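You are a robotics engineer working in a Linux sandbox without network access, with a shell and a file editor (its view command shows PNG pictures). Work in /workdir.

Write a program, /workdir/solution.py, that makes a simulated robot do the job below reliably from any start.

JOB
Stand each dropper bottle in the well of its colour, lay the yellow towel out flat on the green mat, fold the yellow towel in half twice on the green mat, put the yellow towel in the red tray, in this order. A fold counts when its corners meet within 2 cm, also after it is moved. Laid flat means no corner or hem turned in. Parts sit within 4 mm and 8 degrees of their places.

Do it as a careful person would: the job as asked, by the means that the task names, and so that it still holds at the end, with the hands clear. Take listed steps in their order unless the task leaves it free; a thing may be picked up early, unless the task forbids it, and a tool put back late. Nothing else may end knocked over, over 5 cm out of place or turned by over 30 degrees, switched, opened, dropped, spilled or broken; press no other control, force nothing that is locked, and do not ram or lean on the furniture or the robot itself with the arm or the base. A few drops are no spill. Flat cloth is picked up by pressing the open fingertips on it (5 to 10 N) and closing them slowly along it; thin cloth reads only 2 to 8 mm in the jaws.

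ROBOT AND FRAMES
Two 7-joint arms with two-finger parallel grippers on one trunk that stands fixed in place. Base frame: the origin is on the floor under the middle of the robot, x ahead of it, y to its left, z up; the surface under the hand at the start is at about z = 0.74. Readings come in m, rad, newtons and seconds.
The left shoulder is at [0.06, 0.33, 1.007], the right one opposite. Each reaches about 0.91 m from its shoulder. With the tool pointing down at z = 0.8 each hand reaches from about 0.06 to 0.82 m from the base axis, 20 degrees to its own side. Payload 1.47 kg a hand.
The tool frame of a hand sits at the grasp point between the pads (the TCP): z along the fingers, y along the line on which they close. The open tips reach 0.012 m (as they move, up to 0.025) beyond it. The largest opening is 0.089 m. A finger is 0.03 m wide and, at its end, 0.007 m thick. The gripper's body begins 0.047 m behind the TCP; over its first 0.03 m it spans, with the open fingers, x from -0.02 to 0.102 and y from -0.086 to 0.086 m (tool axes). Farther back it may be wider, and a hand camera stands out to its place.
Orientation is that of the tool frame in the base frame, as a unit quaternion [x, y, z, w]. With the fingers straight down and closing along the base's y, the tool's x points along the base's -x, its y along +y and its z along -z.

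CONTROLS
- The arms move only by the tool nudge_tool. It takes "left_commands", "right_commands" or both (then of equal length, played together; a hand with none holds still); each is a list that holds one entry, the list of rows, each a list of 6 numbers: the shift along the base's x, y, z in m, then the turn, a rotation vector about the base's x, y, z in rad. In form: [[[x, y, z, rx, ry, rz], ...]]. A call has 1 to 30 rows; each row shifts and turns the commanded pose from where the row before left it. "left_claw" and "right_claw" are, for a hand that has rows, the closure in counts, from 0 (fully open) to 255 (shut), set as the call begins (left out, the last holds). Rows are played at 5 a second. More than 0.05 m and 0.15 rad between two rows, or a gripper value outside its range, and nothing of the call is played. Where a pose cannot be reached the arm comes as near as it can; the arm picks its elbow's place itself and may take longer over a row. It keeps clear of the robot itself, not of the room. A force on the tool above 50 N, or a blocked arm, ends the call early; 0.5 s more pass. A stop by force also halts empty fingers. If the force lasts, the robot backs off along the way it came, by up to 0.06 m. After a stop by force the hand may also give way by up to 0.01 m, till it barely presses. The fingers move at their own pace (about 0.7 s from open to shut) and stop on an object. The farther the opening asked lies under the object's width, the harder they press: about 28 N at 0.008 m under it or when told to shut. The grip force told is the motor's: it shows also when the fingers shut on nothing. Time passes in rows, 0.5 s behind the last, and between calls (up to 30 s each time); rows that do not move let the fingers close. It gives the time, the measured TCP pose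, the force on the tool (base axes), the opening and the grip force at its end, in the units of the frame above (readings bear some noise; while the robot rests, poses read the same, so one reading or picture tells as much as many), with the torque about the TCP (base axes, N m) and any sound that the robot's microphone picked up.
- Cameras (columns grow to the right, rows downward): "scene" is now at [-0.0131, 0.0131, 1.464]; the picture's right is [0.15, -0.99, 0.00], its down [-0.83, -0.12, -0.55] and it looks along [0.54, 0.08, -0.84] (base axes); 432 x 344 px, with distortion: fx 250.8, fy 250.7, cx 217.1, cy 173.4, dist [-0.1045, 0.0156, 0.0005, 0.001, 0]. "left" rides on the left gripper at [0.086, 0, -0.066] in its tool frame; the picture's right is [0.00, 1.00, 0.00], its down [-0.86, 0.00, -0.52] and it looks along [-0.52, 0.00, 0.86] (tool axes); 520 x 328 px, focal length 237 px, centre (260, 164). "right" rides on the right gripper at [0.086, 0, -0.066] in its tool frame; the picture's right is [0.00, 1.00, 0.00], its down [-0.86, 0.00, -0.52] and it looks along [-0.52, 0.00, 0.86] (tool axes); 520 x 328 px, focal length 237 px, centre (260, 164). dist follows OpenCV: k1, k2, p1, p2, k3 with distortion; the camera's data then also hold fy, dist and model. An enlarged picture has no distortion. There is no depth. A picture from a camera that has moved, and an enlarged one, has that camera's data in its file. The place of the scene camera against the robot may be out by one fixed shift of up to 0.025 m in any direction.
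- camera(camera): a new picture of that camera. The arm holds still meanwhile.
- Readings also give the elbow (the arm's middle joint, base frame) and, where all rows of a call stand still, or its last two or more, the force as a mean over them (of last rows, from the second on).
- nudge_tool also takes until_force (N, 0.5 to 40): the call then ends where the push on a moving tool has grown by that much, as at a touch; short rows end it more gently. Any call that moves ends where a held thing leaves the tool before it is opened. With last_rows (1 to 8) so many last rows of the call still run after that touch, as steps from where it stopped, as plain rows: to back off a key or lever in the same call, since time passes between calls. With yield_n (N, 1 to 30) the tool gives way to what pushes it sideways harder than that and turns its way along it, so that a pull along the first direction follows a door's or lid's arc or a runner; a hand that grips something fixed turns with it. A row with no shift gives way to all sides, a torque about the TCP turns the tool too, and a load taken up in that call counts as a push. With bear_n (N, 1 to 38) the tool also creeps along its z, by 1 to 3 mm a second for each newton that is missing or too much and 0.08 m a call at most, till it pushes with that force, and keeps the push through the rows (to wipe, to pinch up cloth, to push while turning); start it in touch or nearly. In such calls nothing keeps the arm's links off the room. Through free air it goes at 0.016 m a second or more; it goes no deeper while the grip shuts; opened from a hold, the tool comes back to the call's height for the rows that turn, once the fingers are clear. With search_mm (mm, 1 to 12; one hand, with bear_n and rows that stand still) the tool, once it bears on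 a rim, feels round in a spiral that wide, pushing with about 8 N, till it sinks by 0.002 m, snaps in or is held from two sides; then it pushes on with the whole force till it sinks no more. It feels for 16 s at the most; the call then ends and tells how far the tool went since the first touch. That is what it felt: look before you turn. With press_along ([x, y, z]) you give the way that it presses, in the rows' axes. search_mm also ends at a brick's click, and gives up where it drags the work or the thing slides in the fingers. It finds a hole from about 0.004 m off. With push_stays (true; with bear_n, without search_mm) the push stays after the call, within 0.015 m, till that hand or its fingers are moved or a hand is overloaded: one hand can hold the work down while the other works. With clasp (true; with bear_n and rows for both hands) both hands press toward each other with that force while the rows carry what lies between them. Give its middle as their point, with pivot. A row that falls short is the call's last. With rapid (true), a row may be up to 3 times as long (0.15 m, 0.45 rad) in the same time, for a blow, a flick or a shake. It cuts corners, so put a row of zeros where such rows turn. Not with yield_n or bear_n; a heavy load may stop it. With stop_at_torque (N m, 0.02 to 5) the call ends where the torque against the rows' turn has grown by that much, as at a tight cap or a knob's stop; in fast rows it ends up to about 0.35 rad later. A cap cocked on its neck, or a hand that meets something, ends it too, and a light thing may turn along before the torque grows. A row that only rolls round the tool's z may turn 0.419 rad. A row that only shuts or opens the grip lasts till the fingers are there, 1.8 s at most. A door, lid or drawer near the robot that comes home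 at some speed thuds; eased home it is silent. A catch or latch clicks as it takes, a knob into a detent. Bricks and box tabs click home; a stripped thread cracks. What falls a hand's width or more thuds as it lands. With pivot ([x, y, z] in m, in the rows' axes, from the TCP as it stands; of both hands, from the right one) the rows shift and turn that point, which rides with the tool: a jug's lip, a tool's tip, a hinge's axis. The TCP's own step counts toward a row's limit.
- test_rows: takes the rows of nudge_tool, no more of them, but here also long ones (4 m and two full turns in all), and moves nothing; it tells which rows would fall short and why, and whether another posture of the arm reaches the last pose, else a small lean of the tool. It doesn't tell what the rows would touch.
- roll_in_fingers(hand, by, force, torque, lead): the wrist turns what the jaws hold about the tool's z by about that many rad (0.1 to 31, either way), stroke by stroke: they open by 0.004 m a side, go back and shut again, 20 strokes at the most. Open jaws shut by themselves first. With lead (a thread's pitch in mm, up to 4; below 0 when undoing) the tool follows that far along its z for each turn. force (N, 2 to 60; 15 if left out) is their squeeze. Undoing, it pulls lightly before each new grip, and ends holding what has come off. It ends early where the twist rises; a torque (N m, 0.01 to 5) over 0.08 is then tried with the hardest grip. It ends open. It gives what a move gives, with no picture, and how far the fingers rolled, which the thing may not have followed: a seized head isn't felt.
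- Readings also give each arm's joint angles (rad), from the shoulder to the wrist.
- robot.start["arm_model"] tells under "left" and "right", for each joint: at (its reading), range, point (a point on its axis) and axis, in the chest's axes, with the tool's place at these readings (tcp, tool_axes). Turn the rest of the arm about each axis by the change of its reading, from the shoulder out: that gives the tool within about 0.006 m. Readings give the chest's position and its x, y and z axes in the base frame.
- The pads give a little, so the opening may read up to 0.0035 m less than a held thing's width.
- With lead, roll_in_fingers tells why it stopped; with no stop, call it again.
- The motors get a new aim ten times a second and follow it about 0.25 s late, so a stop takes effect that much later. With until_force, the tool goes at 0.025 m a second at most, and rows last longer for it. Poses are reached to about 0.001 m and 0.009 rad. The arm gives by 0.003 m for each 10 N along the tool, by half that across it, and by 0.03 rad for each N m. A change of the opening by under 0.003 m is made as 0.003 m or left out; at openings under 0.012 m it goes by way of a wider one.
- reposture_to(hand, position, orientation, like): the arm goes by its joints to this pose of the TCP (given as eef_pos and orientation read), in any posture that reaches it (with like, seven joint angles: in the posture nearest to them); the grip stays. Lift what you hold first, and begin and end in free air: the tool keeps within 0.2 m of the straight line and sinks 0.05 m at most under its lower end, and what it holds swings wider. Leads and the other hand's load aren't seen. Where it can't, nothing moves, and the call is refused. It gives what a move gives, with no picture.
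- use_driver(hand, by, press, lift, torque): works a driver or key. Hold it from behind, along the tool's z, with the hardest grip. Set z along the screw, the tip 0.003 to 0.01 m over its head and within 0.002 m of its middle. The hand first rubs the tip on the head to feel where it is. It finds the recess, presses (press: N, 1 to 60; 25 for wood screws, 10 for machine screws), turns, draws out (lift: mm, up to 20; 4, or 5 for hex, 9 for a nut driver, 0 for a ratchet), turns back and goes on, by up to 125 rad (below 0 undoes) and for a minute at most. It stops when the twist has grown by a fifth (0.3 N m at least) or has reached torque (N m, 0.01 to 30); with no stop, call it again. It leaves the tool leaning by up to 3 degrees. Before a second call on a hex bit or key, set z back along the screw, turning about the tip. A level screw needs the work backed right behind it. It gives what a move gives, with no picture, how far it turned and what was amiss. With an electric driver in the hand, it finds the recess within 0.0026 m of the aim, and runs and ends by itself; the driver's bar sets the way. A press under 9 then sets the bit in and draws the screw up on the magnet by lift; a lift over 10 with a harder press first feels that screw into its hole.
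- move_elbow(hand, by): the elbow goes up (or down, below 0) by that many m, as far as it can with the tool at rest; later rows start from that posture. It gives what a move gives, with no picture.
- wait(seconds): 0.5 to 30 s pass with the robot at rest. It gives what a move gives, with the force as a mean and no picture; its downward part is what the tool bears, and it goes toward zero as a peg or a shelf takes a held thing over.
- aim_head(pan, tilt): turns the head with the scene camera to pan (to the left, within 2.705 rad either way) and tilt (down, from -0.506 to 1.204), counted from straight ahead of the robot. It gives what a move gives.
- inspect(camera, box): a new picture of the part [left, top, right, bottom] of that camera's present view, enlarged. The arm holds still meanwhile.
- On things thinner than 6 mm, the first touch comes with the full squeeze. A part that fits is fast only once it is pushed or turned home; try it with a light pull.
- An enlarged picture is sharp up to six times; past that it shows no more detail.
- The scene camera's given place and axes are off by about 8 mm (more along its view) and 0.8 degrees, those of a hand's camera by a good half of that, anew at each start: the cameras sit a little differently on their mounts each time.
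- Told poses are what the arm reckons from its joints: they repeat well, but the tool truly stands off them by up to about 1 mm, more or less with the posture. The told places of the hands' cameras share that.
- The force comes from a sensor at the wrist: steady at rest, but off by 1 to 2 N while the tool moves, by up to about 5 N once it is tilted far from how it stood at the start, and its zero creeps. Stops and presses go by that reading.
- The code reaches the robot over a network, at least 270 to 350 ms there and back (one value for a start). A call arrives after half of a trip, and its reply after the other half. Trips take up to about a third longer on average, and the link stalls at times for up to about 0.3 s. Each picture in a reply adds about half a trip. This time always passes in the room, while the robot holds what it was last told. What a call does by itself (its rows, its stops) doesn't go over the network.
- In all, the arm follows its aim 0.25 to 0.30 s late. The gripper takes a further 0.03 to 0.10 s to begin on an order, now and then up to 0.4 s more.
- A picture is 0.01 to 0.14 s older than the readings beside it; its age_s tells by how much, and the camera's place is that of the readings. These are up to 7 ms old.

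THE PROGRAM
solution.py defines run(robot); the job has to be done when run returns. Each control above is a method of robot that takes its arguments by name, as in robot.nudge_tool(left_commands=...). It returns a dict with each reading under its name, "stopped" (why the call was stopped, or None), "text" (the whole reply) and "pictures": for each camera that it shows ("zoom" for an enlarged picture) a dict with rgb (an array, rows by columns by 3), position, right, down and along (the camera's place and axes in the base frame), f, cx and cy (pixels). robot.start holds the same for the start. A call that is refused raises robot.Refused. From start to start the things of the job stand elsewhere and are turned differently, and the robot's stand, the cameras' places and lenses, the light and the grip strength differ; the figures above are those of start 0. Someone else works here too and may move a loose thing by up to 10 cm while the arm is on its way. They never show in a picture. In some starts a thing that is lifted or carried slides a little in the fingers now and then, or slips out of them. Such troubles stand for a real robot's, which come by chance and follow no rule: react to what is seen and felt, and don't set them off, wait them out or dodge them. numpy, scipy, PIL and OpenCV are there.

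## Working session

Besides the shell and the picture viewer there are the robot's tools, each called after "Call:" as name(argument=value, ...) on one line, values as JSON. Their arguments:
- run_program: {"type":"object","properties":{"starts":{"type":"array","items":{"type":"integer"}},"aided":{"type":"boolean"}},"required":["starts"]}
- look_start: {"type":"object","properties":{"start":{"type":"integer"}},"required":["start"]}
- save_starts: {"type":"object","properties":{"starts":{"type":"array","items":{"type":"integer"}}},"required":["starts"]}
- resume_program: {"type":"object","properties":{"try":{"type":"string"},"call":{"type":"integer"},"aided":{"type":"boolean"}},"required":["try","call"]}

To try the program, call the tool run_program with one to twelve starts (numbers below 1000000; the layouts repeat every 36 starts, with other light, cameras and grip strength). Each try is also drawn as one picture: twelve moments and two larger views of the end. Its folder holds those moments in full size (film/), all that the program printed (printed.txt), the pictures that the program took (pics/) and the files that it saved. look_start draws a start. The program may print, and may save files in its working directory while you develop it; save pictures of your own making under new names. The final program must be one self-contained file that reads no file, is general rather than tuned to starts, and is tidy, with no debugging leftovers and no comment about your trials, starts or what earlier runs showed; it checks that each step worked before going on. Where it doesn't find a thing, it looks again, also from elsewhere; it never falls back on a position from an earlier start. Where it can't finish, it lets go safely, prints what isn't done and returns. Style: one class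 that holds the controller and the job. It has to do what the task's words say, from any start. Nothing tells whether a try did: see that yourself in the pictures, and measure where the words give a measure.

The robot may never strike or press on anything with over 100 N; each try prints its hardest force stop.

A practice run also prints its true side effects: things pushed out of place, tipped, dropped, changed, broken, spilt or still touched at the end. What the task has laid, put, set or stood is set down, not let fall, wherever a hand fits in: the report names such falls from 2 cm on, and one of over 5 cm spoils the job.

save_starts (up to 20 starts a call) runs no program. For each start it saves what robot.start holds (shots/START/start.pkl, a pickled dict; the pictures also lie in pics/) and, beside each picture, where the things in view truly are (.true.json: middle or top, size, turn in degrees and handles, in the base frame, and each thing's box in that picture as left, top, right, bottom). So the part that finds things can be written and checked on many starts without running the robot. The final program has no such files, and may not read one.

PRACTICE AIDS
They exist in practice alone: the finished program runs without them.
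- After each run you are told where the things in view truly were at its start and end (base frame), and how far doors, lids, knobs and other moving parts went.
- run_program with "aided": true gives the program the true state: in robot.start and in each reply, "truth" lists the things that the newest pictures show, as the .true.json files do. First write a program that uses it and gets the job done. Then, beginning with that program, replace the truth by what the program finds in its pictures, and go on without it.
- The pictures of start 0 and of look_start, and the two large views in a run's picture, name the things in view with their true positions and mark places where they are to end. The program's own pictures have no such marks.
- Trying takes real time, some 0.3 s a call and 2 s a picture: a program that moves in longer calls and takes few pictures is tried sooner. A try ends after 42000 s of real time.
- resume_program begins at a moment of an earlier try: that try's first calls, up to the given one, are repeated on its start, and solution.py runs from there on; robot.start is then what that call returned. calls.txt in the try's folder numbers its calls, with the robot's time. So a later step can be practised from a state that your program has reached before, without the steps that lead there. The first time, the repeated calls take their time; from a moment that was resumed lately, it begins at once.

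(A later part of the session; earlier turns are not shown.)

Call:
run_program(starts=[13,18,21,5,0,1,3,4,9,14,17,24], aided=true)

```text
start 13: the program ran to its end; ended at 820 s after 498 calls; force stops 0; side effects: none; picture: runs/027_start13/film.png
truly, at the start (base frame, m): red dropper bottle middle [0.597, 0.308, 0.778], turned -44.0 degrees; orange dropper bottle middle [0.472, 0.395, 0.778], turned 26.0 degrees; yellow dropper bottle middle [0.623, 0.373, 0.778], turned -38.0 degrees; green dropper bottle middle [0.623, 0.489, 0.778], turned 30.0 degrees; teal dropper bottle middle [0.675, 0.34, 0.778], turned -117.0 degrees; blue dropper bottle middle [0.492, 0.302, 0.778], turned -127.0 degrees; purple dropper bottle middle [0.493, 0.471, 0.778], turned 89.0 degrees; pink dropper bottle middle [0.538, 0.376, 0.778], turned -64.0 degrees; brown dropper bottle middle [0.615, 0.426, 0.778], turned -27.0 degrees; black dropper bottle middle [0.567, 0.49, 0.778], turned 2.0 degrees; white dropper bottle middle [0.664, 0.425, 0.778], turned 143.0 degrees; yellow towel middle [0.568, -0.209, 0.757], its own corners [[0.484, -0.278, 0.741], [0.549, -0.254, 0.741], [0.61, -0.249, 0.744], [0.485, -0.185, 0.757]], 23% lying open; green mat top [0.66, 0.075, 0.742], turned -90.0 degrees; red tray top [0.877, -0.232, 0.744], turned -72.0 degrees
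truly, at the end (base frame, m): red dropper bottle middle [0.826, 0.413, 0.818], turned -10.0 degrees; orange dropper bottle middle [0.826, 0.37, 0.818], turned 56.0 degrees; yellow dropper bottle middle [0.826, 0.329, 0.818], turned -38.0 degrees; green dropper bottle middle [0.826, 0.287, 0.818], turned 6.0 degrees; teal dropper bottle middle [0.78, 0.412, 0.802], turned -117.0 degrees; blue dropper bottle middle [0.78, 0.37, 0.802], turned -126.0 degrees; purple dropper bottle middle [0.78, 0.329, 0.802], turned 57.0 degrees; pink dropper bottle middle [0.78, 0.286, 0.802], turned -63.0 degrees; brown dropper bottle middle [0.734, 0.392, 0.786], turned -26.0 degrees; black dropper bottle middle [0.567, 0.49, 0.778], turned 2.0 degrees; white dropper bottle middle [0.735, 0.308, 0.786], turned 143.0 degrees; yellow towel middle [0.568, -0.209, 0.757], its own corners [[0.484, -0.278, 0.741], [0.549, -0.254, 0.741], [0.61, -0.249, 0.744], [0.485, -0.185, 0.757]], 23% lying open; green mat top [0.66, 0.075, 0.742], turned -90.0 degrees; red tray top [0.877, -0.232, 0.744], turned -72.0 degrees; bottle stand middle [0.78, 0.35, 0.767], turned -90.0 degrees

start 18: the program ran to its end; ended at 752 s after 405 calls; force stops 0; side effects: none; picture: runs/027_start18/film.png
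truly, at the start (base frame, m): red dropper bottle middle [0.531, 0.238, 0.778], turned 178.0 degrees; orange dropper bottle middle [0.829, 0.432, 0.778], turned -26.0 degrees; yellow dropper bottle middle [0.616, 0.286, 0.778], turned 35.0 degrees; green dropper bottle middle [0.548, 0.354, 0.778], turned 46.0 degrees; teal dropper bottle middle [0.731, 0.243, 0.778], turned 147.0 degrees; blue dropper bottle middle [0.602, 0.37, 0.778], turned -133.0 degrees; purple dropper bottle middle [0.672, 0.252, 0.778], turned 179.0 degrees; pink dropper bottle middle [0.704, 0.383, 0.778], turned -146.0 degrees; brown dropper bottle middle [0.568, 0.434, 0.778], turned 23.0 degrees; black dropper bottle middle [0.675, 0.304, 0.778], turned -168.0 degrees; white dropper bottle middle [0.758, 0.415, 0.778], turned 171.0 degrees; yellow towel middle [0.61, -0.271, 0.758], its own corners [[0.53, -0.353, 0.741], [0.611, -0.285, 0.741], [0.617, -0.291, 0.797], [0.512, -0.256, 0.741]], 21% lying open; green mat top [0.71, 0.025, 0.742], turned -90.0 degrees; red tray top [0.896, -0.296, 0.744], turned -82.0 degrees; bottle stand middle [0.83, 0.3, 0.767], turned -90.0 degrees
truly, at the end (base frame, m): red dropper bottle middle [0.877, 0.363, 0.818], turned 118.0 degrees; orange dropper bottle middle [0.877, 0.32, 0.818], turned -56.0 degrees; yellow dropper bottle middle [0.877, 0.278, 0.818], turned 35.0 degrees; green dropper bottle middle [0.876, 0.237, 0.818], turned 46.0 degrees; teal dropper bottle middle [0.83, 0.362, 0.802], turned 147.0 degrees; blue dropper bottle middle [0.83, 0.321, 0.802], turned -133.0 degrees; purple dropper bottle middle [0.83, 0.279, 0.802], turned 178.0 degrees; pink dropper bottle middle [0.83, 0.236, 0.802], turned -147.0 degrees; brown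 dropper bottle middle [0.785, 0.342, 0.786], turned -9.0 degrees; black dropper bottle middle [0.785, 0.299, 0.786], turned -168.0 degrees; white dropper bottle middle [0.784, 0.258, 0.786], turned 140.0 degrees; yellow towel middle [0.663, 0.027, 0.752], its own corners [[0.742, -0.113, 0.749], [0.729, 0.179, 0.746], [0.687, 0.132, 0.75], [0.514, -0.023, 0.741]], 48% lying open; green mat top [0.71, 0.025, 0.742], turned -90.0 degrees; red tray top [0.896, -0.296, 0.744], turned -82.0 degrees

start 21: the program ran to its end; ended at 447 s after 276 calls; force stops 0; side effects: none; picture: runs/027_start21/film.png
truly, at the start (base frame, m): red dropper bottle middle [0.466, 0.308, 0.778], turned 78.0 degrees; orange dropper bottle middle [0.487, 0.389, 0.778], turned 167.0 degrees; yellow dropper bottle middle [0.572, 0.308, 0.778], turned 18.0 degrees; green dropper bottle middle [0.422, 0.257, 0.778], turned 108.0 degrees; teal dropper bottle middle [0.597, 0.254, 0.778], turned -78.0 degrees; blue dropper bottle middle [0.736, 0.44, 0.778], turned 113.0 degrees; purple dropper bottle middle [0.564, 0.367, 0.778], turned 16.0 degrees; pink dropper bottle middle [0.627, 0.358, 0.778], turned -167.0 degrees; brown dropper bottle middle [0.433, 0.377, 0.778], turned 4.0 degrees; black dropper bottle middle [0.47, 0.248, 0.778], turned -177.0 degrees; white dropper bottle middle [0.513, 0.325, 0.778], turned -148.0 degrees; yellow towel middle [0.499, -0.229, 0.759], its own corners [[0.418, -0.311, 0.741], [0.481, -0.296, 0.742], [0.538, -0.167, 0.741], [0.401, -0.235, 0.765]], 22% lying open; green mat top [0.61, 0.025, 0.742], turned -90.0 degrees; red tray top [0.756, -0.298, 0.744], turned -86.0 degrees
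truly, at the end (base frame, m): red dropper bottle middle [0.466, 0.308, 0.778], turned 78.0 degrees; yellow dropper bottle middle [0.572, 0.308, 0.778], turned 18.0 degrees; green dropper bottle middle [0.422, 0.257, 0.778], turned 108.0 degrees; teal dropper bottle middle [0.597, 0.254, 0.778], turned -78.0 degrees; blue dropper bottle middle [0.736, 0.44, 0.778], turned 113.0 degrees; purple dropper bottle middle [0.564, 0.367, 0.778], turned 16.0 degrees; pink dropper bottle middle [0.625, 0.287, 0.753], turned 177.0 degrees; brown dropper bottle middle [0.684, 0.341, 0.786], turned 5.0 degrees; black dropper bottle middle [0.684, 0.3, 0.786], turned -172.0 degrees; white dropper bottle middle [0.684, 0.258, 0.786], turned -147.0 degrees; yellow towel middle [0.499, -0.229, 0.759], its own corners [[0.418, -0.311, 0.741], [0.481, -0.296, 0.742], [0.538, -0.167, 0.741], [0.401, -0.235, 0.765]], 22% lying open; green mat top [0.61, 0.025, 0.742], turned -90.0 degrees; red tray top [0.756, -0.298, 0.744], turned -86.0 degrees; bottle stand middle [0.73, 0.3, 0.767], turned -90.0 degrees

start 5: the program ran to its end; ended at 586 s after 363 calls; force stops 0; side effects: none; picture: runs/027_start5/film.png
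truly, at the start (base frame, m): red dropper bottle middle [0.216, 0.239, 0.778], turned -6.0 degrees; orange dropper bottle middle [0.244, 0.368, 0.778], turned -54.0 degrees; yellow dropper bottle middle [0.309, 0.412, 0.778], turned 176.0 degrees; green dropper bottle middle [0.374, 0.357, 0.778], turned 13.0 degrees; teal dropper bottle middle [0.537, 0.418, 0.778], turned -140.0 degrees; blue dropper bottle middle [0.209, 0.302, 0.778], turned -87.0 degrees; purple dropper bottle middle [0.369, 0.254, 0.778], turned 15.0 degrees; pink dropper bottle middle [0.421, 0.389, 0.778], turned -73.0 degrees; brown dropper bottle middle [0.315, 0.345, 0.778], turned 62.0 degrees; black dropper bottle middle [0.427, 0.32, 0.778], turned -160.0 degrees; white dropper bottle middle [0.285, 0.289, 0.778], turned -49.0 degrees; yellow towel middle [0.317, -0.28, 0.756], its own corners [[0.242, -0.353, 0.741], [0.305, -0.321, 0.741], [0.329, -0.268, 0.79], [0.219, -0.265, 0.747]], 20% lying open; green mat top [0.41, 0.025, 0.742], turned -90.0 degrees; red tray top [0.58, -0.315, 0.744], turned -95.0 degrees; bottle stand middle [0.53, 0.3, 0.767], turned -90.0 degrees
truly, at the end (base frame, m): red dropper bottle middle [0.563, 0.361, 0.818], turned 43.0 degrees; orange dropper bottle middle [0.566, 0.32, 0.818], turned -75.0 degrees; yellow dropper bottle middle [0.569, 0.278, 0.818], turned -154.0 degrees; green dropper bottle middle [0.573, 0.236, 0.818], turned 42.0 degrees; teal dropper bottle middle [0.518, 0.358, 0.802], turned -109.0 degrees; blue dropper bottle middle [0.52, 0.316, 0.802], turned -147.0 degrees; purple dropper bottle middle [0.524, 0.274, 0.802], turned 15.0 degrees; pink dropper bottle middle [0.527, 0.232, 0.802], turned -73.0 degrees; brown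 dropper bottle middle [0.473, 0.334, 0.786], turned 62.0 degrees; black dropper bottle middle [0.476, 0.292, 0.786], turned -129.0 degrees; white dropper bottle middle [0.48, 0.249, 0.786], turned -19.0 degrees; yellow towel middle [0.317, -0.28, 0.756], its own corners [[0.242, -0.353, 0.741], [0.305, -0.321, 0.741], [0.329, -0.268, 0.79], [0.219, -0.265, 0.747]], 20% lying open; green mat top [0.41, 0.025, 0.742], turned -90.0 degrees; red tray top [0.58, -0.315, 0.744], turned -95.0 degrees; bottle stand middle [0.522, 0.295, 0.767], turned -85.0 degrees; red tray middle [0.58, -0.315, 0.754], turned -95.0 degrees

start 0: the program ran to its end; ended at 538 s after 264 calls; force stops 1, the hardest at 66 N; side effects: none; picture: runs/027_start0/film.png
truly, at the start (base frame, m): red dropper bottle middle [0.434, 0.471, 0.778], turned 129.0 degrees; orange dropper bottle middle [0.402, 0.359, 0.778], turned 118.0 degrees; yellow dropper bottle middle [0.45, 0.289, 0.778], turned -50.0 degrees; green dropper bottle middle [0.285, 0.342, 0.778], turned -100.0 degrees; teal dropper bottle middle [0.523, 0.469, 0.778], turned 25.0 degrees; blue dropper bottle middle [0.337, 0.426, 0.778], turned 87.0 degrees; purple dropper bottle middle [0.336, 0.343, 0.778], turned 2.0 degrees; pink dropper bottle middle [0.473, 0.356, 0.778], turned 156.0 degrees; brown dropper bottle middle [0.441, 0.404, 0.778], turned -90.0 degrees; black dropper bottle middle [0.363, 0.297, 0.778], turned -128.0 degrees; white dropper bottle middle [0.334, 0.503, 0.778], turned 18.0 degrees; yellow towel middle [0.359, -0.244, 0.759], its own corners [[0.313, -0.342, 0.742], [0.366, -0.305, 0.741], [0.362, -0.2, 0.741], [0.278, -0.277, 0.748]], 18% lying open; green mat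 top [0.46, 0.075, 0.742], turned -90.0 degrees; red tray top [0.7, -0.244, 0.744], turned -57.0 degrees; bottle stand middle [0.58, 0.35, 0.767], turned -90.0 degrees; red tray middle [0.7, -0.244, 0.754], turned -57.0 degrees
truly, at the end (base frame, m): red dropper bottle middle [0.434, 0.471, 0.778], turned 129.0 degrees; orange dropper bottle middle [0.402, 0.359, 0.778], turned 118.0 degrees; yellow dropper bottle middle [0.45, 0.289, 0.778], turned -50.0 degrees; green dropper bottle middle [0.285, 0.342, 0.778], turned -100.0 degrees; teal dropper bottle middle [0.523, 0.469, 0.778], turned 25.0 degrees; blue dropper bottle middle [0.337, 0.426, 0.778], turned 87.0 degrees; purple dropper bottle middle [0.336, 0.343, 0.778], turned 2.0 degrees; pink dropper bottle middle [0.473, 0.356, 0.778], turned 156.0 degrees; brown dropper bottle middle [0.441, 0.404, 0.778], turned -90.0 degrees; black dropper bottle middle [0.363, 0.297, 0.778], turned -128.0 degrees; white dropper bottle middle [0.334, 0.503, 0.778], turned 18.0 degrees; yellow towel middle [0.509, 0.078, 0.744], its own corners [[0.361, -0.068, 0.747], [0.652, -0.072, 0.741], [0.657, 0.223, 0.746], [0.367, 0.224, 0.745]], 99% lying open; green mat top [0.46, 0.075, 0.742], turned -90.0 degrees; red tray top [0.7, -0.244, 0.744], turned -57.0 degrees; bottle stand middle [0.58, 0.35, 0.767], turned -90.0 degrees

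start 1: the program ran to its end; ended at 499 s after 221 calls; force stops 0; side effects: none; picture: runs/027_start1/film.png
truly, at the start (base frame, m): red dropper bottle middle [0.519, 0.328, 0.778], turned -107.0 degrees; orange dropper bottle middle [0.546, 0.418, 0.778], turned -169.0 degrees; yellow dropper bottle middle [0.623, 0.335, 0.778], turned -80.0 degrees; green dropper bottle middle [0.442, 0.255, 0.778], turned 98.0 degrees; teal dropper bottle middle [0.433, 0.43, 0.778], turned 172.0 degrees; blue dropper bottle middle [0.733, 0.437, 0.778], turned -58.0 degrees; purple dropper bottle middle [0.613, 0.261, 0.778], turned -118.0 degrees; pink dropper bottle middle [0.402, 0.333, 0.778], turned -119.0 degrees; brown dropper bottle middle [0.547, 0.265, 0.778], turned -115.0 degrees; black dropper bottle middle [0.455, 0.337, 0.778], turned -101.0 degrees; white dropper bottle middle [0.496, 0.246, 0.778], turned 82.0 degrees; yellow towel middle [0.51, -0.241, 0.759], its own corners [[0.429, -0.307, 0.741], [0.498, -0.282, 0.741], [0.526, -0.274, 0.786], [0.436, -0.213, 0.749]], 21% lying open; green mat top [0.61, 0.025, 0.742], turned -90.0 degrees; red tray top [0.794, -0.308, 0.744], turned -61.0 degrees
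truly, at the end (base frame, m): red dropper bottle middle [0.519, 0.328, 0.778], turned -107.0 degrees; orange dropper bottle middle [0.546, 0.418, 0.778], turned -169.0 degrees; yellow dropper bottle middle [0.623, 0.335, 0.778], turned -80.0 degrees; green dropper bottle middle [0.442, 0.255, 0.778], turned 98.0 degrees; teal dropper bottle middle [0.433, 0.43, 0.778], turned 172.0 degrees; blue dropper bottle middle [0.733, 0.437, 0.778], turned -58.0 degrees; purple dropper bottle middle [0.613, 0.261, 0.778], turned -118.0 degrees; pink dropper bottle middle [0.402, 0.333, 0.778], turned -119.0 degrees; brown dropper bottle middle [0.547, 0.265, 0.778], turned -115.0 degrees; black dropper bottle middle [0.455, 0.337, 0.778], turned -101.0 degrees; white dropper bottle middle [0.496, 0.246, 0.778], turned 82.0 degrees; yellow towel middle [0.622, 0.023, 0.748], its own corners [[0.529, -0.116, 0.746], [0.479, 0.122, 0.743], [0.761, 0.163, 0.747], [0.696, -0.094, 0.751]], 70% lying open; green mat top [0.61, 0.025, 0.742], turned -90.0 degrees; red tray top [0.794, -0.308, 0.744], turned -61.0 degrees

start 3: the program ran to its end; ended at 204 s after 93 calls; force stops 0; side effects: none; picture: runs/027_start3/film.png
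truly, at the start (base frame, m): red dropper bottle middle [0.637, 0.43, 0.778], turned 75.0 degrees; orange dropper bottle middle [0.332, 0.297, 0.778], turned -13.0 degrees; yellow dropper bottle middle [0.333, 0.414, 0.778], turned -136.0 degrees; green dropper bottle middle [0.337, 0.246, 0.778], turned 53.0 degrees; teal dropper bottle middle [0.525, 0.245, 0.778], turned 69.0 degrees; blue dropper bottle middle [0.337, 0.358, 0.778], turned 118.0 degrees; purple dropper bottle middle [0.514, 0.328, 0.778], turned -27.0 degrees; pink dropper bottle middle [0.391, 0.246, 0.778], turned 159.0 degrees; brown dropper bottle middle [0.464, 0.357, 0.778], turned 56.0 degrees; black dropper bottle middle [0.465, 0.283, 0.778], turned -74.0 degrees; white dropper bottle middle [0.466, 0.417, 0.778], turned -85.0 degrees; yellow towel middle [0.404, -0.219, 0.758], its own corners [[0.319, -0.287, 0.741], [0.387, -0.262, 0.741], [0.425, -0.241, 0.792], [0.327, -0.19, 0.755]], 19% lying open; green mat top [0.51, 0.025, 0.742], turned -90.0 degrees; red tray top [0.65, -0.285, 0.744], turned -90.0 degrees; bottle stand middle [0.63, 0.3, 0.767], turned -90.0 degrees
truly, at the end (base frame, m): red dropper bottle middle [0.637, 0.43, 0.778], turned 75.0 degrees; orange dropper bottle middle [0.332, 0.297, 0.778], turned -13.0 degrees; yellow dropper bottle middle [0.333, 0.414, 0.778], turned -136.0 degrees; green dropper bottle middle [0.337, 0.246, 0.778], turned 53.0 degrees; teal dropper bottle middle [0.525, 0.245, 0.778], turned 69.0 degrees; blue dropper bottle middle [0.337, 0.358, 0.778], turned 118.0 degrees; purple dropper bottle middle [0.514, 0.328, 0.778], turned -27.0 degrees; pink dropper bottle middle [0.391, 0.246, 0.778], turned 159.0 degrees; brown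 dropper bottle middle [0.464, 0.357, 0.778], turned 56.0 degrees; black dropper bottle middle [0.465, 0.283, 0.778], turned -74.0 degrees; white dropper bottle middle [0.466, 0.417, 0.778], turned -85.0 degrees; yellow towel middle [0.417, 0.012, 0.756], its own corners [[0.472, -0.104, 0.743], [0.337, -0.047, 0.743], [0.38, 0.115, 0.769], [0.417, 0.055, 0.743]], 34% lying open; green mat top [0.51, 0.025, 0.742], turned -90.0 degrees; bottle stand middle [0.63, 0.3, 0.767], turned -90.0 degrees; red tray middle [0.65, -0.285, 0.754], turned -90.0 degrees

start 4: the program ran to its end; ended at 522 s after 238 calls; force stops 0; side effects: none; picture: runs/027_start4/film.png
truly, at the start (base frame, m): red dropper bottle middle [0.649, 0.422, 0.778], turned 78.0 degrees; orange dropper bottle middle [0.68, 0.325, 0.778], turned 135.0 degrees; yellow dropper bottle middle [0.558, 0.332, 0.778], turned -135.0 degrees; green dropper bottle middle [0.763, 0.532, 0.778], turned -2.0 degrees; teal dropper bottle middle [0.56, 0.489, 0.778], turned 125.0 degrees; blue dropper bottle middle [0.588, 0.433, 0.778], turned -115.0 degrees; purple dropper bottle middle [0.478, 0.491, 0.778], turned 53.0 degrees; pink dropper bottle middle [0.468, 0.336, 0.778], turned 138.0 degrees; brown dropper bottle middle [0.638, 0.495, 0.778], turned 138.0 degrees; black dropper bottle middle [0.49, 0.388, 0.778], turned 178.0 degrees; white dropper bottle middle [0.584, 0.557, 0.778], turned 120.0 degrees; yellow towel middle [0.57, -0.155, 0.758], its own corners [[0.481, -0.218, 0.741], [0.548, -0.2, 0.741], [0.58, -0.161, 0.785], [0.488, -0.13, 0.77]], 21% lying open; green mat top [0.66, 0.125, 0.742], turned -90.0 degrees; red tray top [0.841, -0.21, 0.744], turned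 -76.0 degrees
truly, at the end (base frame, m): red dropper bottle middle [0.649, 0.422, 0.778], turned 78.0 degrees; orange dropper bottle middle [0.68, 0.325, 0.778], turned 135.0 degrees; yellow dropper bottle middle [0.558, 0.332, 0.778], turned -135.0 degrees; green dropper bottle middle [0.763, 0.532, 0.778], turned -2.0 degrees; teal dropper bottle middle [0.56, 0.489, 0.778], turned 125.0 degrees; blue dropper bottle middle [0.588, 0.433, 0.778], turned -115.0 degrees; purple dropper bottle middle [0.478, 0.491, 0.778], turned 53.0 degrees; pink dropper bottle middle [0.468, 0.336, 0.778], turned 138.0 degrees; brown dropper bottle middle [0.638, 0.495, 0.778], turned 138.0 degrees; black dropper bottle middle [0.49, 0.388, 0.778], turned 178.0 degrees; white dropper bottle middle [0.584, 0.557, 0.778], turned 120.0 degrees; yellow towel middle [0.621, 0.121, 0.747], its own corners [[0.754, 0.02, 0.756], [0.541, 0.014, 0.743], [0.463, 0.253, 0.743], [0.754, 0.263, 0.75]], 79% lying open; green mat top [0.66, 0.125, 0.742], turned -90.0 degrees; red tray top [0.841, -0.21, 0.744], turned -76.0 degrees

start 9: the program ran to its end; ended at 547 s after 271 calls; force stops 0; side effects: none; picture: runs/027_start9/film.png
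truly, at the start (base frame, m): red dropper bottle middle [0.508, 0.422, 0.778], turned 144.0 degrees; orange dropper bottle middle [0.407, 0.283, 0.778], turned -131.0 degrees; yellow dropper bottle middle [0.402, 0.343, 0.778], turned 130.0 degrees; green dropper bottle middle [0.331, 0.257, 0.778], turned 88.0 degrees; teal dropper bottle middle [0.466, 0.251, 0.778], turned -98.0 degrees; blue dropper bottle middle [0.395, 0.419, 0.778], turned 120.0 degrees; purple dropper bottle middle [0.327, 0.436, 0.778], turned -158.0 degrees; pink dropper bottle middle [0.515, 0.35, 0.778], turned -150.0 degrees; brown dropper bottle middle [0.527, 0.268, 0.778], turned -88.0 degrees; black dropper bottle middle [0.458, 0.404, 0.778], turned 12.0 degrees; white dropper bottle middle [0.674, 0.431, 0.778], turned 179.0 degrees; yellow towel middle [0.395, -0.234, 0.76], its own corners [[0.317, -0.318, 0.741], [0.381, -0.286, 0.741], [0.411, -0.199, 0.741], [0.303, -0.208, 0.781]], 20% lying open; green mat top [0.51, 0.025, 0.742], turned -90.0 degrees; red tray top [0.712, -0.293, 0.744], turned -88.0 degrees; bottle stand middle [0.63, 0.3, 0.767], turned -90.0 degrees; red tray middle [0.712, -0.293, 0.754], turned -88.0 degrees
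truly, at the end (base frame, m): red dropper bottle middle [0.508, 0.422, 0.778], turned 144.0 degrees; orange dropper bottle middle [0.407, 0.283, 0.778], turned -131.0 degrees; yellow dropper bottle middle [0.402, 0.343, 0.778], turned 130.0 degrees; green dropper bottle middle [0.331, 0.257, 0.778], turned 88.0 degrees; teal dropper bottle middle [0.466, 0.251, 0.778], turned -98.0 degrees; blue dropper bottle middle [0.395, 0.419, 0.778], turned 120.0 degrees; purple dropper bottle middle [0.327, 0.436, 0.778], turned -158.0 degrees; pink dropper bottle middle [0.515, 0.35, 0.778], turned -150.0 degrees; brown dropper bottle middle [0.527, 0.268, 0.778], turned -88.0 degrees; black dropper bottle middle [0.458, 0.404, 0.778], turned 12.0 degrees; white dropper bottle middle [0.674, 0.431, 0.778], turned 179.0 degrees; yellow towel middle [0.47, 0.026, 0.744], its own corners [[0.613, -0.124, 0.745], [0.622, 0.167, 0.746], [0.329, 0.177, 0.743], [0.319, -0.119, 0.743]], 100% lying open; green mat top [0.51, 0.025, 0.742], turned -90.0 degrees; red tray top [0.712, -0.293, 0.744], turned -88.0 degrees; bottle stand middle [0.63, 0.3, 0.767], turned -90.0 degrees

start 14: the program ran to its end; ended at 188 s after 100 calls; force stops 0; side effects: none; picture: runs/027_start14/film.png
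truly, at the start (base frame, m): red dropper bottle middle [0.358, 0.354, 0.778], turned -98.0 degrees; orange dropper bottle middle [0.41, 0.363, 0.778], turned 123.0 degrees; yellow dropper bottle middle [0.324, 0.398, 0.778], turned -77.0 degrees; green dropper bottle middle [0.207, 0.187, 0.778], turned 109.0 degrees; teal dropper bottle middle [0.256, 0.422, 0.778], turned 94.0 degrees; blue dropper bottle middle [0.229, 0.242, 0.778], turned -114.0 degrees; purple dropper bottle middle [0.281, 0.274, 0.778], turned 23.0 degrees; pink dropper bottle middle [0.226, 0.371, 0.778], turned 128.0 degrees; brown dropper bottle middle [0.329, 0.268, 0.778], turned -6.0 degrees; black dropper bottle middle [0.298, 0.339, 0.778], turned -64.0 degrees; white dropper bottle middle [0.376, 0.42, 0.778], turned -127.0 degrees; yellow towel middle [0.302, -0.298, 0.763], its own corners [[0.248, -0.404, 0.741], [0.316, -0.358, 0.746], [0.308, -0.25, 0.741], [0.205, -0.321, 0.78]], 19% lying open; green mat top [0.41, 0.025, 0.742], turned -90.0 degrees; red tray top [0.573, -0.305, 0.744], turned -104.0 degrees; bottle stand middle [0.53, 0.3, 0.767], turned -90.0 degrees; red tray middle [0.573, -0.305, 0.754], turned -104.0 degrees
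truly, at the end (base frame, m): red dropper bottle middle [0.358, 0.354, 0.778], turned -98.0 degrees; orange dropper bottle middle [0.41, 0.363, 0.778], turned 123.0 degrees; green dropper bottle middle [0.207, 0.187, 0.778], turned 109.0 degrees; blue dropper bottle middle [0.229, 0.242, 0.778], turned -114.0 degrees; purple dropper bottle middle [0.281, 0.274, 0.778], turned 23.0 degrees; pink dropper bottle middle [0.226, 0.371, 0.778], turned 128.0 degrees; brown dropper bottle middle [0.329, 0.268, 0.778], turned -6.0 degrees; black dropper bottle middle [0.298, 0.339, 0.778], turned -64.0 degrees; white dropper bottle middle [0.376, 0.42, 0.778], turned -127.0 degrees; yellow towel middle [0.492, 0.035, 0.747], its own corners [[0.593, -0.079, 0.741], [0.61, 0.03, 0.745], [0.349, 0.036, 0.744], [0.361, -0.086, 0.743]], 59% lying open; green mat top [0.41, 0.025, 0.742], turned -90.0 degrees; bottle stand middle [0.53, 0.3, 0.767], turned -90.0 degrees; red tray middle [0.573, -0.305, 0.754], turned -104.0 degrees

start 17: the program ran to its end; ended at 542 s after 256 calls; force stops 0; side effects: none; picture: runs/027_start17/film.png
truly, at the start (base frame, m): red dropper bottle middle [0.672, 0.436, 0.778], turned 166.0 degrees; orange dropper bottle middle [0.554, 0.282, 0.778], turned 145.0 degrees; yellow dropper bottle middle [0.618, 0.386, 0.778], turned 174.0 degrees; green dropper bottle middle [0.496, 0.299, 0.778], turned -175.0 degrees; teal dropper bottle middle [0.665, 0.227, 0.778], turned 25.0 degrees; blue dropper bottle middle [0.608, 0.269, 0.778], turned 134.0 degrees; purple dropper bottle middle [0.667, 0.294, 0.778], turned -83.0 degrees; pink dropper bottle middle [0.473, 0.398, 0.778], turned 92.0 degrees; brown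 dropper bottle middle [0.552, 0.366, 0.778], turned 114.0 degrees; black dropper bottle middle [0.536, 0.431, 0.778], turned 148.0 degrees; white dropper bottle middle [0.621, 0.335, 0.778], turned 105.0 degrees; yellow towel middle [0.551, -0.275, 0.755], its own corners [[0.453, -0.335, 0.741], [0.526, -0.321, 0.741], [0.565, -0.272, 0.766], [0.476, -0.249, 0.764]], 22% lying open; green mat top [0.66, 0.025, 0.742], turned -90.0 degrees; red tray top [0.844, -0.307, 0.744], turned -90.0 degrees
truly, at the end (base frame, m): red dropper bottle middle [0.672, 0.436, 0.778], turned 166.0 degrees; orange dropper bottle middle [0.554, 0.282, 0.778], turned 145.0 degrees; yellow dropper bottle middle [0.618, 0.386, 0.778], turned 174.0 degrees; green dropper bottle middle [0.496, 0.299, 0.778], turned -175.0 degrees; teal dropper bottle middle [0.665, 0.227, 0.778], turned 25.0 degrees; blue dropper bottle middle [0.608, 0.269, 0.778], turned 134.0 degrees; purple dropper bottle middle [0.667, 0.294, 0.778], turned -83.0 degrees; pink dropper bottle middle [0.473, 0.398, 0.778], turned 92.0 degrees; brown dropper bottle middle [0.552, 0.366, 0.778], turned 114.0 degrees; black dropper bottle middle [0.536, 0.431, 0.778], turned 148.0 degrees; white dropper bottle middle [0.621, 0.335, 0.778], turned 105.0 degrees; yellow towel middle [0.697, 0.021, 0.744], its own corners [[0.534, 0.155, 0.743], [0.828, 0.181, 0.743], [0.86, -0.111, 0.746], [0.566, -0.135, 0.747]], 99% lying open; green mat top [0.66, 0.025, 0.742], turned -90.0 degrees; red tray top [0.844, -0.307, 0.744], turned -90.0 degrees

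start 24: the program ran to its end; ended at 597 s after 292 calls; force stops 1, the hardest at 62 N; side effects: none; picture: runs/027_start24/film.png
truly, at the start (base frame, m): red dropper bottle middle [0.449, 0.436, 0.778], turned 125.0 degrees; orange dropper bottle middle [0.36, 0.538, 0.778], turned 147.0 degrees; yellow dropper bottle middle [0.531, 0.358, 0.778], turned -101.0 degrees; green dropper bottle middle [0.332, 0.328, 0.778], turned 136.0 degrees; teal dropper bottle middle [0.437, 0.32, 0.778], turned -118.0 degrees; blue dropper bottle middle [0.456, 0.533, 0.778], turned -124.0 degrees; purple dropper bottle middle [0.326, 0.381, 0.778], turned 135.0 degrees; pink dropper bottle middle [0.376, 0.473, 0.778], turned 169.0 degrees; brown dropper bottle middle [0.423, 0.484, 0.778], turned -7.0 degrees; black dropper bottle middle [0.586, 0.536, 0.778], turned 54.0 degrees; white dropper bottle middle [0.483, 0.376, 0.778], turned 79.0 degrees; yellow towel middle [0.385, -0.158, 0.757], its own corners [[0.324, -0.256, 0.741], [0.387, -0.231, 0.741], [0.402, -0.121, 0.741], [0.292, -0.133, 0.741]], 23% lying open; green mat top [0.51, 0.125, 0.742], turned -90.0 degrees; red tray top [0.772, -0.169, 0.744], turned -57.0 degrees; bottle stand middle [0.63, 0.4, 0.767], turned -90.0 degrees
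truly, at the end (base frame, m): red dropper bottle middle [0.449, 0.436, 0.778], turned 125.0 degrees; orange dropper bottle middle [0.36, 0.538, 0.778], turned 147.0 degrees; yellow dropper bottle middle [0.531, 0.358, 0.778], turned -101.0 degrees; green dropper bottle middle [0.332, 0.328, 0.778], turned 136.0 degrees; teal dropper bottle middle [0.437, 0.32, 0.778], turned -118.0 degrees; blue dropper bottle middle [0.456, 0.533, 0.778], turned -124.0 degrees; purple dropper bottle middle [0.326, 0.381, 0.778], turned 135.0 degrees; pink dropper bottle middle [0.376, 0.473, 0.778], turned 169.0 degrees; brown dropper bottle middle [0.423, 0.484, 0.778], turned -7.0 degrees; black dropper bottle middle [0.586, 0.536, 0.778], turned 54.0 degrees; white dropper bottle middle [0.483, 0.376, 0.778], turned 79.0 degrees; yellow towel middle [0.557, 0.114, 0.745], its own corners [[0.654, 0.261, 0.743], [0.427, 0.266, 0.748], [0.407, -0.028, 0.743], [0.638, -0.035, 0.743]], 88% lying open; green mat top [0.51, 0.125, 0.742], turned -90.0 degrees; red tray top [0.772, -0.169, 0.744], turned -57.0 degrees
```

```bash
cd /workdir; for k in 13 21; do echo == $k; cut -c1-220 runs/027_start$k/log.txt; done
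```

```text
== 13
[28 t=54 r=134] survey True [0.6610766  0.07489159] 0.473 -0.228
   plan FAILED [('left', 9)] best {'left': [31.5, 31.6]}
[53 t=95 r=269] found 9/11 {'blue': 1, 'teal': 2, 'white': 2, 'red': 2, 'yellow': 3, 'pink': 1, 'orange': 2, 'purple': 1, 'green': 7}
[56 t=100 r=286] aim white err [ 0.8 -0.2] coarse [-0.9  1.9] tilt 0.00
     well contrast 2.53 unlike [0.   0.01 0.03]
[60 t=107 r=312]   well shift [0. 0.]  foot-true [ 0.9 -0.6 -0.3] tilt 1 w 0.0168
     well contrast 2.37 unlike [0.02 0.04 0.13]
[62 t=109 r=322]   well shift [0.4 0. ]  foot-true [ 0.7 -1.2  0.1] tilt 1 w 0.0168
[66 t=116 r=351]   touch after 2.9/12 F[0.0, 0.9, 0.2] held y -0.5
[70 t=122 r=371] aim pink err [0.8 0.4] coarse [1.1 0.9] tilt 0.25
     well contrast 2.13 unlike [0.03 0.04 0.05]
[74 t=129 r=403]   well shift [ 0.  -0.3]  foot-true [-0.  -0.3 -0.5] tilt 1 w 0.0168
     well contrast 2.50 unlike [0.05 0.15 0.21]
[76 t=131 r=411]   well shift [-0.2  0.4]  foot-true [ 0.4 -1.  -0.4] tilt 1 w 0.0168
[80 t=138 r=440]   touch after 2.3/12 F[0.0, 0.2, 0.4] held y -0.7
[84 t=143 r=463] aim purple err [ 0.7 -0.5] coarse [1.1 0.9] tilt 0.25
     well contrast 2.03 unlike [0.07 0.11 0.24]
[88 t=151 r=492]   well shift [0. 0.]  foot-true [ 0.8 -1.5  2.2] tilt 0 w 0.0168
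     well contrast 2.41 unlike [0.07 0.18 0.27]
[90 t=153 r=501]   well shift [0.2 0.2]  foot-true [ 0.6 -0.9  2.2] tilt 0 w 0.0168
[94 t=159 r=521]   touch after 0.0/12 F[0.1, 0.3, 0.2] held y -1.1
[98 t=164 r=535] aim blue err [ 0.6 -0.4] coarse [0.1 0.9] tilt 0.25
     well contrast 2.11 unlike [0.06 0.11 0.16]
[102 t=172 r=559]   well shift [ 0.  -0.3]  foot-true [ 1.4 -0.4 -0.4] tilt 0 w 0.0168
     well contrast 2.50 unlike [0.19 0.24 0.25]
[104 t=174 r=567]   well shift [-0.2  0. ]  foot-true [ 0.6 -0.9 -0.5] tilt 0 w 0.0168
[108 t=181 r=594]   touch after 3.6/12 F[0.3, 0.4, 0.8] held y -0.5
[112 t=186 r=612] aim teal err [ 0.9 -0.3] coarse [-0.9  1.9] tilt 0.25
     well contrast 2.00 unlike [0.17 0.23 0.41]
[116 t=193 r=635]   well shift [0. 0.]  foot-true [ 1.5 -0.5 -0.5] tilt 1 w 0.0168
     well contrast 2.47 unlike [0.17 0.27 0.36]
[118 t=195 r=644]   well shift [0. 0.]  foot-true [ 1.7 -0.1 -0.3] tilt 1 w 0.0168
[122 t=202 r=675]   touch after 2.4/12 F[0.1, 0.4, 0.6] held y -0.7
[126 t=208 r=696] aim green err [1.5 0.6] coarse [3.1 5.9] tilt 0.50
     well contrast 1.85 unlike [0.08 0.15 1.05]
[130 t=216 r=731]   well shift [0.  0.3]  foot-true [ 2.3 -1.2 -0.1] tilt 1 w 0.0168
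     well contrast 2.07 unlike [0.15 0.24 0.95]
[132 t=218 r=740]   well shift [ 0.  -0.4]  foot-true [ 1.6 -0.4 -0.7] tilt 1 w 0.0168
[136 t=225 r=768]   touch after 3.0/12 F[0.1, 0.1, 0.7] held y 0.3
[140 t=230 r=788] aim yellow err [ 2.  -0.2] coarse [ 3.1 -1.1] tilt 0.50
     well contrast 1.82 unlike [0.11 0.18 0.23]
[144 t=238 r=819]   well shift [0.  0.3]  foot-true [ 1.2 -1.1 -0.3] tilt 1 w 0.0168
     well contrast 1.91 unlike [0.24 0.25 0.32]
[146 t=240 r=829]   well shift [ 0.2 -0.2]  foot-true [ 1.4 -1.  -0.1] tilt 1 w 0.0168
[150 t=246 r=858]   touch after 2.8/12 F[0.1, 0.3, 0.4] held y 0.3
[155 t=253 r=880] aim orange err [ 1.8 -0.3] coarse [ 2.1 -0.1] tilt 0.50
     well contrast 1.81 unlike [0.11 0.26 0.39]
[159 t=261 r=910]   well shift [-0.3  0. ]  foot-true [ 0.9 -0.8 -0.4] tilt 1 w 0.0168
     well contrast 1.91 unlike [0.24 0.35 0.39]
[161 t=263 r=919]   well shift [0.2 0. ]  foot-true [ 0.9 -0.2 -0.2] tilt 1 w 0.0168
[165 t=270 r=943]   touch after 3.4/12 F[0.2, 0.6, 0.6] held y -0.1
[169 t=275 r=960] aim red err [ 0.7 -0.1] coarse [ 2.1 -1.1] tilt 0.51
     well contrast 1.80 unlike [0.2  0.34 1.55]
[173 t=282 r=982]   well shift [0. 0.]  foot-true [ 1.3  0.1 -0.6] tilt 1 w 0.0168
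     well contrast 1.88 unlike [0.37 0.38 1.16]
[175 t=285 r=990]   well shift [-0.2  0. ] NONE foot-true [ 1.  -0.9 -0.9] tilt 1 w 0.0168
[175 t=285 r=990] FAILED red {'name': 'red dropper bottle', 'centre': [0.827, 0.413, 0.842], 'size': [0.025, 0.025, 0.077], 'yaw': -44.0, 'tilt': 1, 'foot_top_z': [0.803, 0.88]} | l [0.8167, 0.4118, 0.8787] F[-0.1, 0.6, 
[179 t=294 r=1018]   touch after 12.8/24 F[0.0, 0.4, 0.0] held y 0.0
[211 t=345 r=1165] found 2/3 {'red': 5, 'brown': 4}
[214 t=351 r=1181] aim brown err [0.5 0.3] coarse [ 4.1 -1.1] tilt 0.25
     well contrast 2.46 unlike [0.04 0.05 0.29]
[218 t=358 r=1204]   well shift [0.3 0. ]  foot-true [ 0.8 -0.7 -0.3] tilt 1 w 0.0168
     well contrast 2.36 unlike [0.03 0.17 0.28]
[220 t=361 r=1212]   well shift [0. 0.]  foot-true [ 1.4 -0.5 -0.2] tilt 1 w 0.0168
[224 t=367 r=1237]   touch after 3.5/12 F[0.1, 0.2, 0.1] held y -0.3
[228 t=373 r=1255] aim red err [ 0.6 -0.4] coarse [ 0.1 -5.1] tilt 0.50
     well contrast 1.85 unlike [0.19 0.35 1.48]
[232 t=382 r=1289]   well shift [-0.3  0. ]  foot-true [ 0.6 -0.7 -2.4] tilt 1 w 0.0168
     well contrast 1.94 unlike [0.33 0.39 1.1 ]
[234 t=384 r=1298]   well shift [0.2 0.2] NONE foot-true [ 0.9 -1.  -2.9] tilt 1 w 0.0168
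[234 t=384 r=1298] FAILED red {'name': 'red dropper bottle', 'centre': [0.827, 0.413, 0.845], 'size': [0.025, 0.025, 0.077], 'yaw': -14.0, 'tilt': 1, 'foot_top_z': [0.806, 0.883]} | l [0.8158, 0.4122, 0.88] F[-0.1, 0.3, 
[238 t=393 r=1334]   touch after 13.9/24 F[0.2, 0.0, 0.3] held y 0.0
   plan FAILED [('left', 9)] best {'left': [31.9, 32.1]}
[266 t=437 r=1456] found 1/2 {'red': 0}
[269 t=444 r=1475] aim red err [-0.1  0.3] coarse [ 0.1 -0.1] tilt 0.50
     well contrast 1.76 unlike [0.19 0.33 1.35]
[273 t=453 r=1506]   well shift [0.3 0.3]  foot-true [ 0.1 -1.2 -2. ] tilt 1 w 0.0168
     well contrast 1.91 unlike [0.36 0.39 1.12]
[275 t=455 r=1515]   well shift [ 0.  -0.2] NONE foot-true [ 0.1 -0.7 -1.9] tilt 1 w 0.0168
[275 t=455 r=1515] FAILED red {'name': 'red dropper bottle', 'centre': [0.828, 0.413, 0.844], 'size': [0.025, 0.025, 0.077], 'yaw': -12.0, 'tilt': 1, 'foot_top_z': [0.805, 0.883]} | l [0.817, 0.412, 0.8797] F[0.2, 0.1, -
[279 t=463 r=1550]   touch after -1.2/24 F[-0.5, 0.4, 1.6] held y -0.0
[308 t=511 r=1701] found 1/2 {'red': 5}
[310 t=515 r=1710] aim red err [ 0.5 -0.4] coarse [-0.9 -5.1] tilt 0.51
     well contrast 1.77 unlike [0.19 0.34 1.45]
[314 t=523 r=1739]   well shift [ 0.3 -0.3]  foot-true [-0.3 -0.6 -2.3] tilt 1 w 0.0168
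     well contrast 1.92 unlike [0.36 0.43 1.15]
[316 t=525 r=1751]   well shift [0.  0.2] NONE foot-true [-0.1 -1.3 -2.2] tilt 1 w 0.0168
[316 t=525 r=1751] FAILED red {'name': 'red dropper bottle', 'centre': [0.827, 0.414, 0.844], 'size': [0.025, 0.025, 0.077], 'yaw': -11.0, 'tilt': 1, 'foot_top_z': [0.806, 0.883]} | l [0.815, 0.4124, 0.8789] F[0.1, 0.1, 
[320 t=534 r=1794]   touch after 13.9/24 F[0.0, -0.1, -0.1] held y -0.0
[349 t=579 r=1937] found 1/2 {'red': 0}
[352 t=583 r=1951] aim red err [0.6 0.3] coarse [ 0.1 -0.1] tilt 0.50
     well contrast 1.81 unlike [0.2  0.37 1.55]
[356 t=592 r=1985]   well shift [ 0.  -0.3]  foot-true [ 0.4 -1.4 -2.6] tilt 1 w 0.0168
     well contrast 1.87 unlike [0.32 0.37 1.1 ]
[358 t=594 r=1997]   well shift [0.2 0.2]  foot-true [ 0.7 -1.1 -2.4] tilt 1 w 0.0168
[360 t=599 r=2018]   touch after 11.1/14 F[0.5, 0.2, 0.5] held y -2.5
[365 t=607 r=2070]   touch after 4.0/12 F[0.9, 0.7, 0.0] held y -2.5
[394 t=652 r=2210] found 0/1 {}
[420 t=692 r=2332] found 0/1 {}
[446 t=735 r=2456] found 0/1 {}
[472 t=777 r=2577] found 0/1 {}
[498 t=819 r=2690] found 0/1 {}
[498 t=819 r=2690] bottles False [0, 3, 4, 5, 6, 7, 8, 9, 2, 10]
== 21
[28 t=56 r=149] survey True [0.61024564 0.02498726] 0.475 -0.226
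[45 t=85 r=242] found 11/11 {'purple': 2, 'white': 3, 'orange': 2, 'blue': 4, 'pink': 4, 'red': 3, 'teal': 2, 'black': 2, 'yellow': 1, 'brown': 3, 'green': 6}
[47 t=89 r=257] aim white err [-1.2 -0.6] coarse [2.2 2. ] tilt 0.00
     well contrast 2.49 unlike [0.02 0.03 0.03]
[51 t=96 r=283]   well shift [-0.3  0. ]  foot-true [-0.6 -0.   0.1] tilt 1 w 0.0168
     well contrast 2.63 unlike [0.02 0.04 0.09]
[53 t=98 r=294]   well shift [0. 0.]  foot-true [-1.2  0.2  0.4] tilt 1 w 0.0168
[57 t=105 r=326]   touch after 3.5/12 F[0.2, -0.1, 0.0] held y 0.5
[61 t=111 r=348] aim black err [-0.6 -0.5] coarse [0.2 2. ] tilt 0.00
     well contrast 2.43 unlike [0.01 0.05 0.06]
[65 t=119 r=380]   well shift [0.3 0. ]  foot-true [-0.9 -0.2  0.4] tilt 0 w 0.0168
     well contrast 2.35 unlike [0.02 0.04 0.07]
[67 t=121 r=391]   well shift [-0.4  0. ]  foot-true [-0.9 -0.5  0.1] tilt 0 w 0.0168
[71 t=128 r=416]   touch after 3.2/12 F[0.4, 0.0, 0.6] held y -0.5
[75 t=133 r=435] aim brown err [-0.9  0.5] coarse [3.2 1. ] tilt 0.01
     well contrast 2.43 unlike [0.07 0.07 0.07]
[79 t=140 r=461]   well shift [0.3 0.3]  foot-true [-0.8  0.6  0.5] tilt 1 w 0.0168
     well contrast 2.23 unlike [0.01 0.05 0.15]
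[81 t=142 r=469]   well shift [ 0.  -0.4]  foot-true [-1.3  0.3 -0.2] tilt 1 w 0.0168
[85 t=149 r=489]   touch after 2.8/12 F[0.4, 0.1, 0.5] held y 0.5
[89 t=154 r=503] aim pink err [-1.1 -0.2] coarse [0.2 4. ] tilt 0.00
   (92 nudge_tool) stopped in row 4 (left hand): the held thing left the tool; the commanded pose is now the measured one
[92 t=159 r=522] FAILED pink {'name': 'pink dropper bottle', 'centre': [0.625, 0.287, 0.753], 'size': [0.025, 0.025, 0.077], 'yaw': 177.0, 'tilt': 90, 'foot_top_z': [0.738, 0.767]} | l [0.6463, 0.3344, 0.9193] F[0.3, 0.1
[106 t=178 r=576] found 8/8 {'orange': 2, 'purple': 2, 'blue': 3, 'yellow': 2, 'red': 2, 'green': 2, 'teal': 1, 'pink': 30}
[108 t=181 r=588] aim pink err [ 3.2 26.4] coarse [-1.8 30. ] tilt 0.01
[110 t=185 r=596] FAILED pink {'name': 'pink dropper bottle', 'centre': [0.625, 0.287, 0.753], 'size': [0.025, 0.025, 0.077], 'yaw': 177.0, 'tilt': 90, 'foot_top_z': [0.738, 0.767]} | l [0.6285, 0.3133, 0.8194] F[0.3, 0.
[128 t=211 r=675] found 8/8 {'purple': 2, 'orange': 2, 'red': 2, 'blue': 4, 'teal': 2, 'yellow': 2, 'green': 2, 'pink': 7}
[130 t=215 r=690] aim pink err [  6.9 -10. ] coarse [-0.8 -7. ] tilt 0.00
[132 t=219 r=701] FAILED pink {'name': 'pink dropper bottle', 'centre': [0.625, 0.287, 0.753], 'size': [0.025, 0.025, 0.077], 'yaw': 177.0, 'tilt': 90, 'foot_top_z': [0.738, 0.767]} | l [0.632, 0.2773, 0.8186] F[0.2, 0.2
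[150 t=247 r=794] found 8/8 {'purple': 2, 'orange': 3, 'red': 2, 'teal': 2, 'blue': 4, 'yellow': 2, 'green': 2, 'pink': 6}
[152 t=251 r=807] aim pink err [3.  4.8] coarse [ 0.2 -6. ] tilt 0.01
[154 t=255 r=816] FAILED pink {'name': 'pink dropper bottle', 'centre': [0.625, 0.287, 0.753], 'size': [0.025, 0.025, 0.077], 'yaw': 177.0, 'tilt': 90, 'foot_top_z': [0.738, 0.767]} | l [0.6282, 0.292, 0.8186] F[0.5, 0.6
[168 t=274 r=879] found 8/8 {'purple': 2, 'orange': 2, 'blue': 3, 'red': 2, 'yellow': 2, 'green': 2, 'teal': 1, 'pink': 31}
[170 t=278 r=890] aim pink err [ 3.7 26.2] coarse [-0.8 31. ] tilt 0.01
[172 t=282 r=900] FAILED pink {'name': 'pink dropper bottle', 'centre': [0.625, 0.287, 0.753], 'size': [0.025, 0.025, 0.077], 'yaw': 177.0, 'tilt': 90, 'foot_top_z': [0.738, 0.767]} | l [0.6287, 0.313, 0.8187] F[0.5, 0.4
[190 t=310 r=977] found 8/8 {'purple': 3, 'orange': 3, 'blue': 2, 'teal': 2, 'red': 2, 'yellow': 2, 'green': 2, 'pink': 6}
[192 t=315 r=991] aim pink err [  5.4 -10.4] coarse [ 0.2 -6. ] tilt 0.00
[194 t=319 r=1001] FAILED pink {'name': 'pink dropper bottle', 'centre': [0.625, 0.287, 0.753], 'size': [0.025, 0.025, 0.077], 'yaw': 177.0, 'tilt': 90, 'foot_top_z': [0.738, 0.767]} | l [0.6307, 0.2767, 0.8191] F[0.6, 0
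[208 t=338 r=1058] found 8/8 {'purple': 2, 'orange': 2, 'blue': 4, 'red': 2, 'yellow': 2, 'green': 2, 'teal': 1, 'pink': 30}
[210 t=342 r=1068] aim pink err [ 3.9 25.9] coarse [-0.8 30. ] tilt 0.01
[212 t=346 r=1076] FAILED pink {'name': 'pink dropper bottle', 'centre': [0.625, 0.287, 0.753], 'size': [0.025, 0.025, 0.077], 'yaw': 177.0, 'tilt': 90, 'foot_top_z': [0.738, 0.767]} | l [0.6285, 0.3127, 0.8183] F[0.8, 0
[230 t=372 r=1157] found 8/8 {'purple': 2, 'orange': 2, 'teal': 2, 'red': 3, 'blue': 4, 'yellow': 2, 'green': 2, 'pink': 6}
[232 t=377 r=1173] aim pink err [  4.9 -10.4] coarse [ 0.2 -6. ] tilt 0.01
[234 t=381 r=1181] FAILED pink {'name': 'pink dropper bottle', 'centre': [0.625, 0.287, 0.753], 'size': [0.025, 0.025, 0.077], 'yaw': 177.0, 'tilt': 90, 'foot_top_z': [0.738, 0.767]} | l [0.63, 0.2773, 0.8191] F[0.4, 0.1
[252 t=408 r=1257] found 8/8 {'purple': 2, 'orange': 3, 'red': 2, 'blue': 3, 'teal': 2, 'yellow': 2, 'green': 1, 'pink': 6}
[254 t=413 r=1269] aim pink err [  4.7 -10.5] coarse [-0.8 -6. ] tilt 0.00
[256 t=416 r=1280] FAILED pink {'name': 'pink dropper bottle', 'centre': [0.625, 0.287, 0.753], 'size': [0.025, 0.025, 0.077], 'yaw': 177.0, 'tilt': 90, 'foot_top_z': [0.738, 0.767]} | l [0.6294, 0.2765, 0.8184] F[0.5, -
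[270 t=436 r=1337] found 8/8 {'orange': 2, 'purple': 2, 'blue': 3, 'red': 1, 'yellow': 2, 'teal': 1, 'green': 2, 'pink': 30}
[272 t=440 r=1348] aim pink err [ 3.8 26.3] coarse [-0.8 30. ] tilt 0.01
[274 t=444 r=1357] FAILED pink {'name': 'pink dropper bottle', 'centre': [0.625, 0.287, 0.753], 'size': [0.025, 0.025, 0.077], 'yaw': 177.0, 'tilt': 90, 'foot_top_z': [0.738, 0.767]} | l [0.6288, 0.3136, 0.8195] F[0.9, 0
[276 t=447 r=1365] bottles False [0, 1, 2]
```

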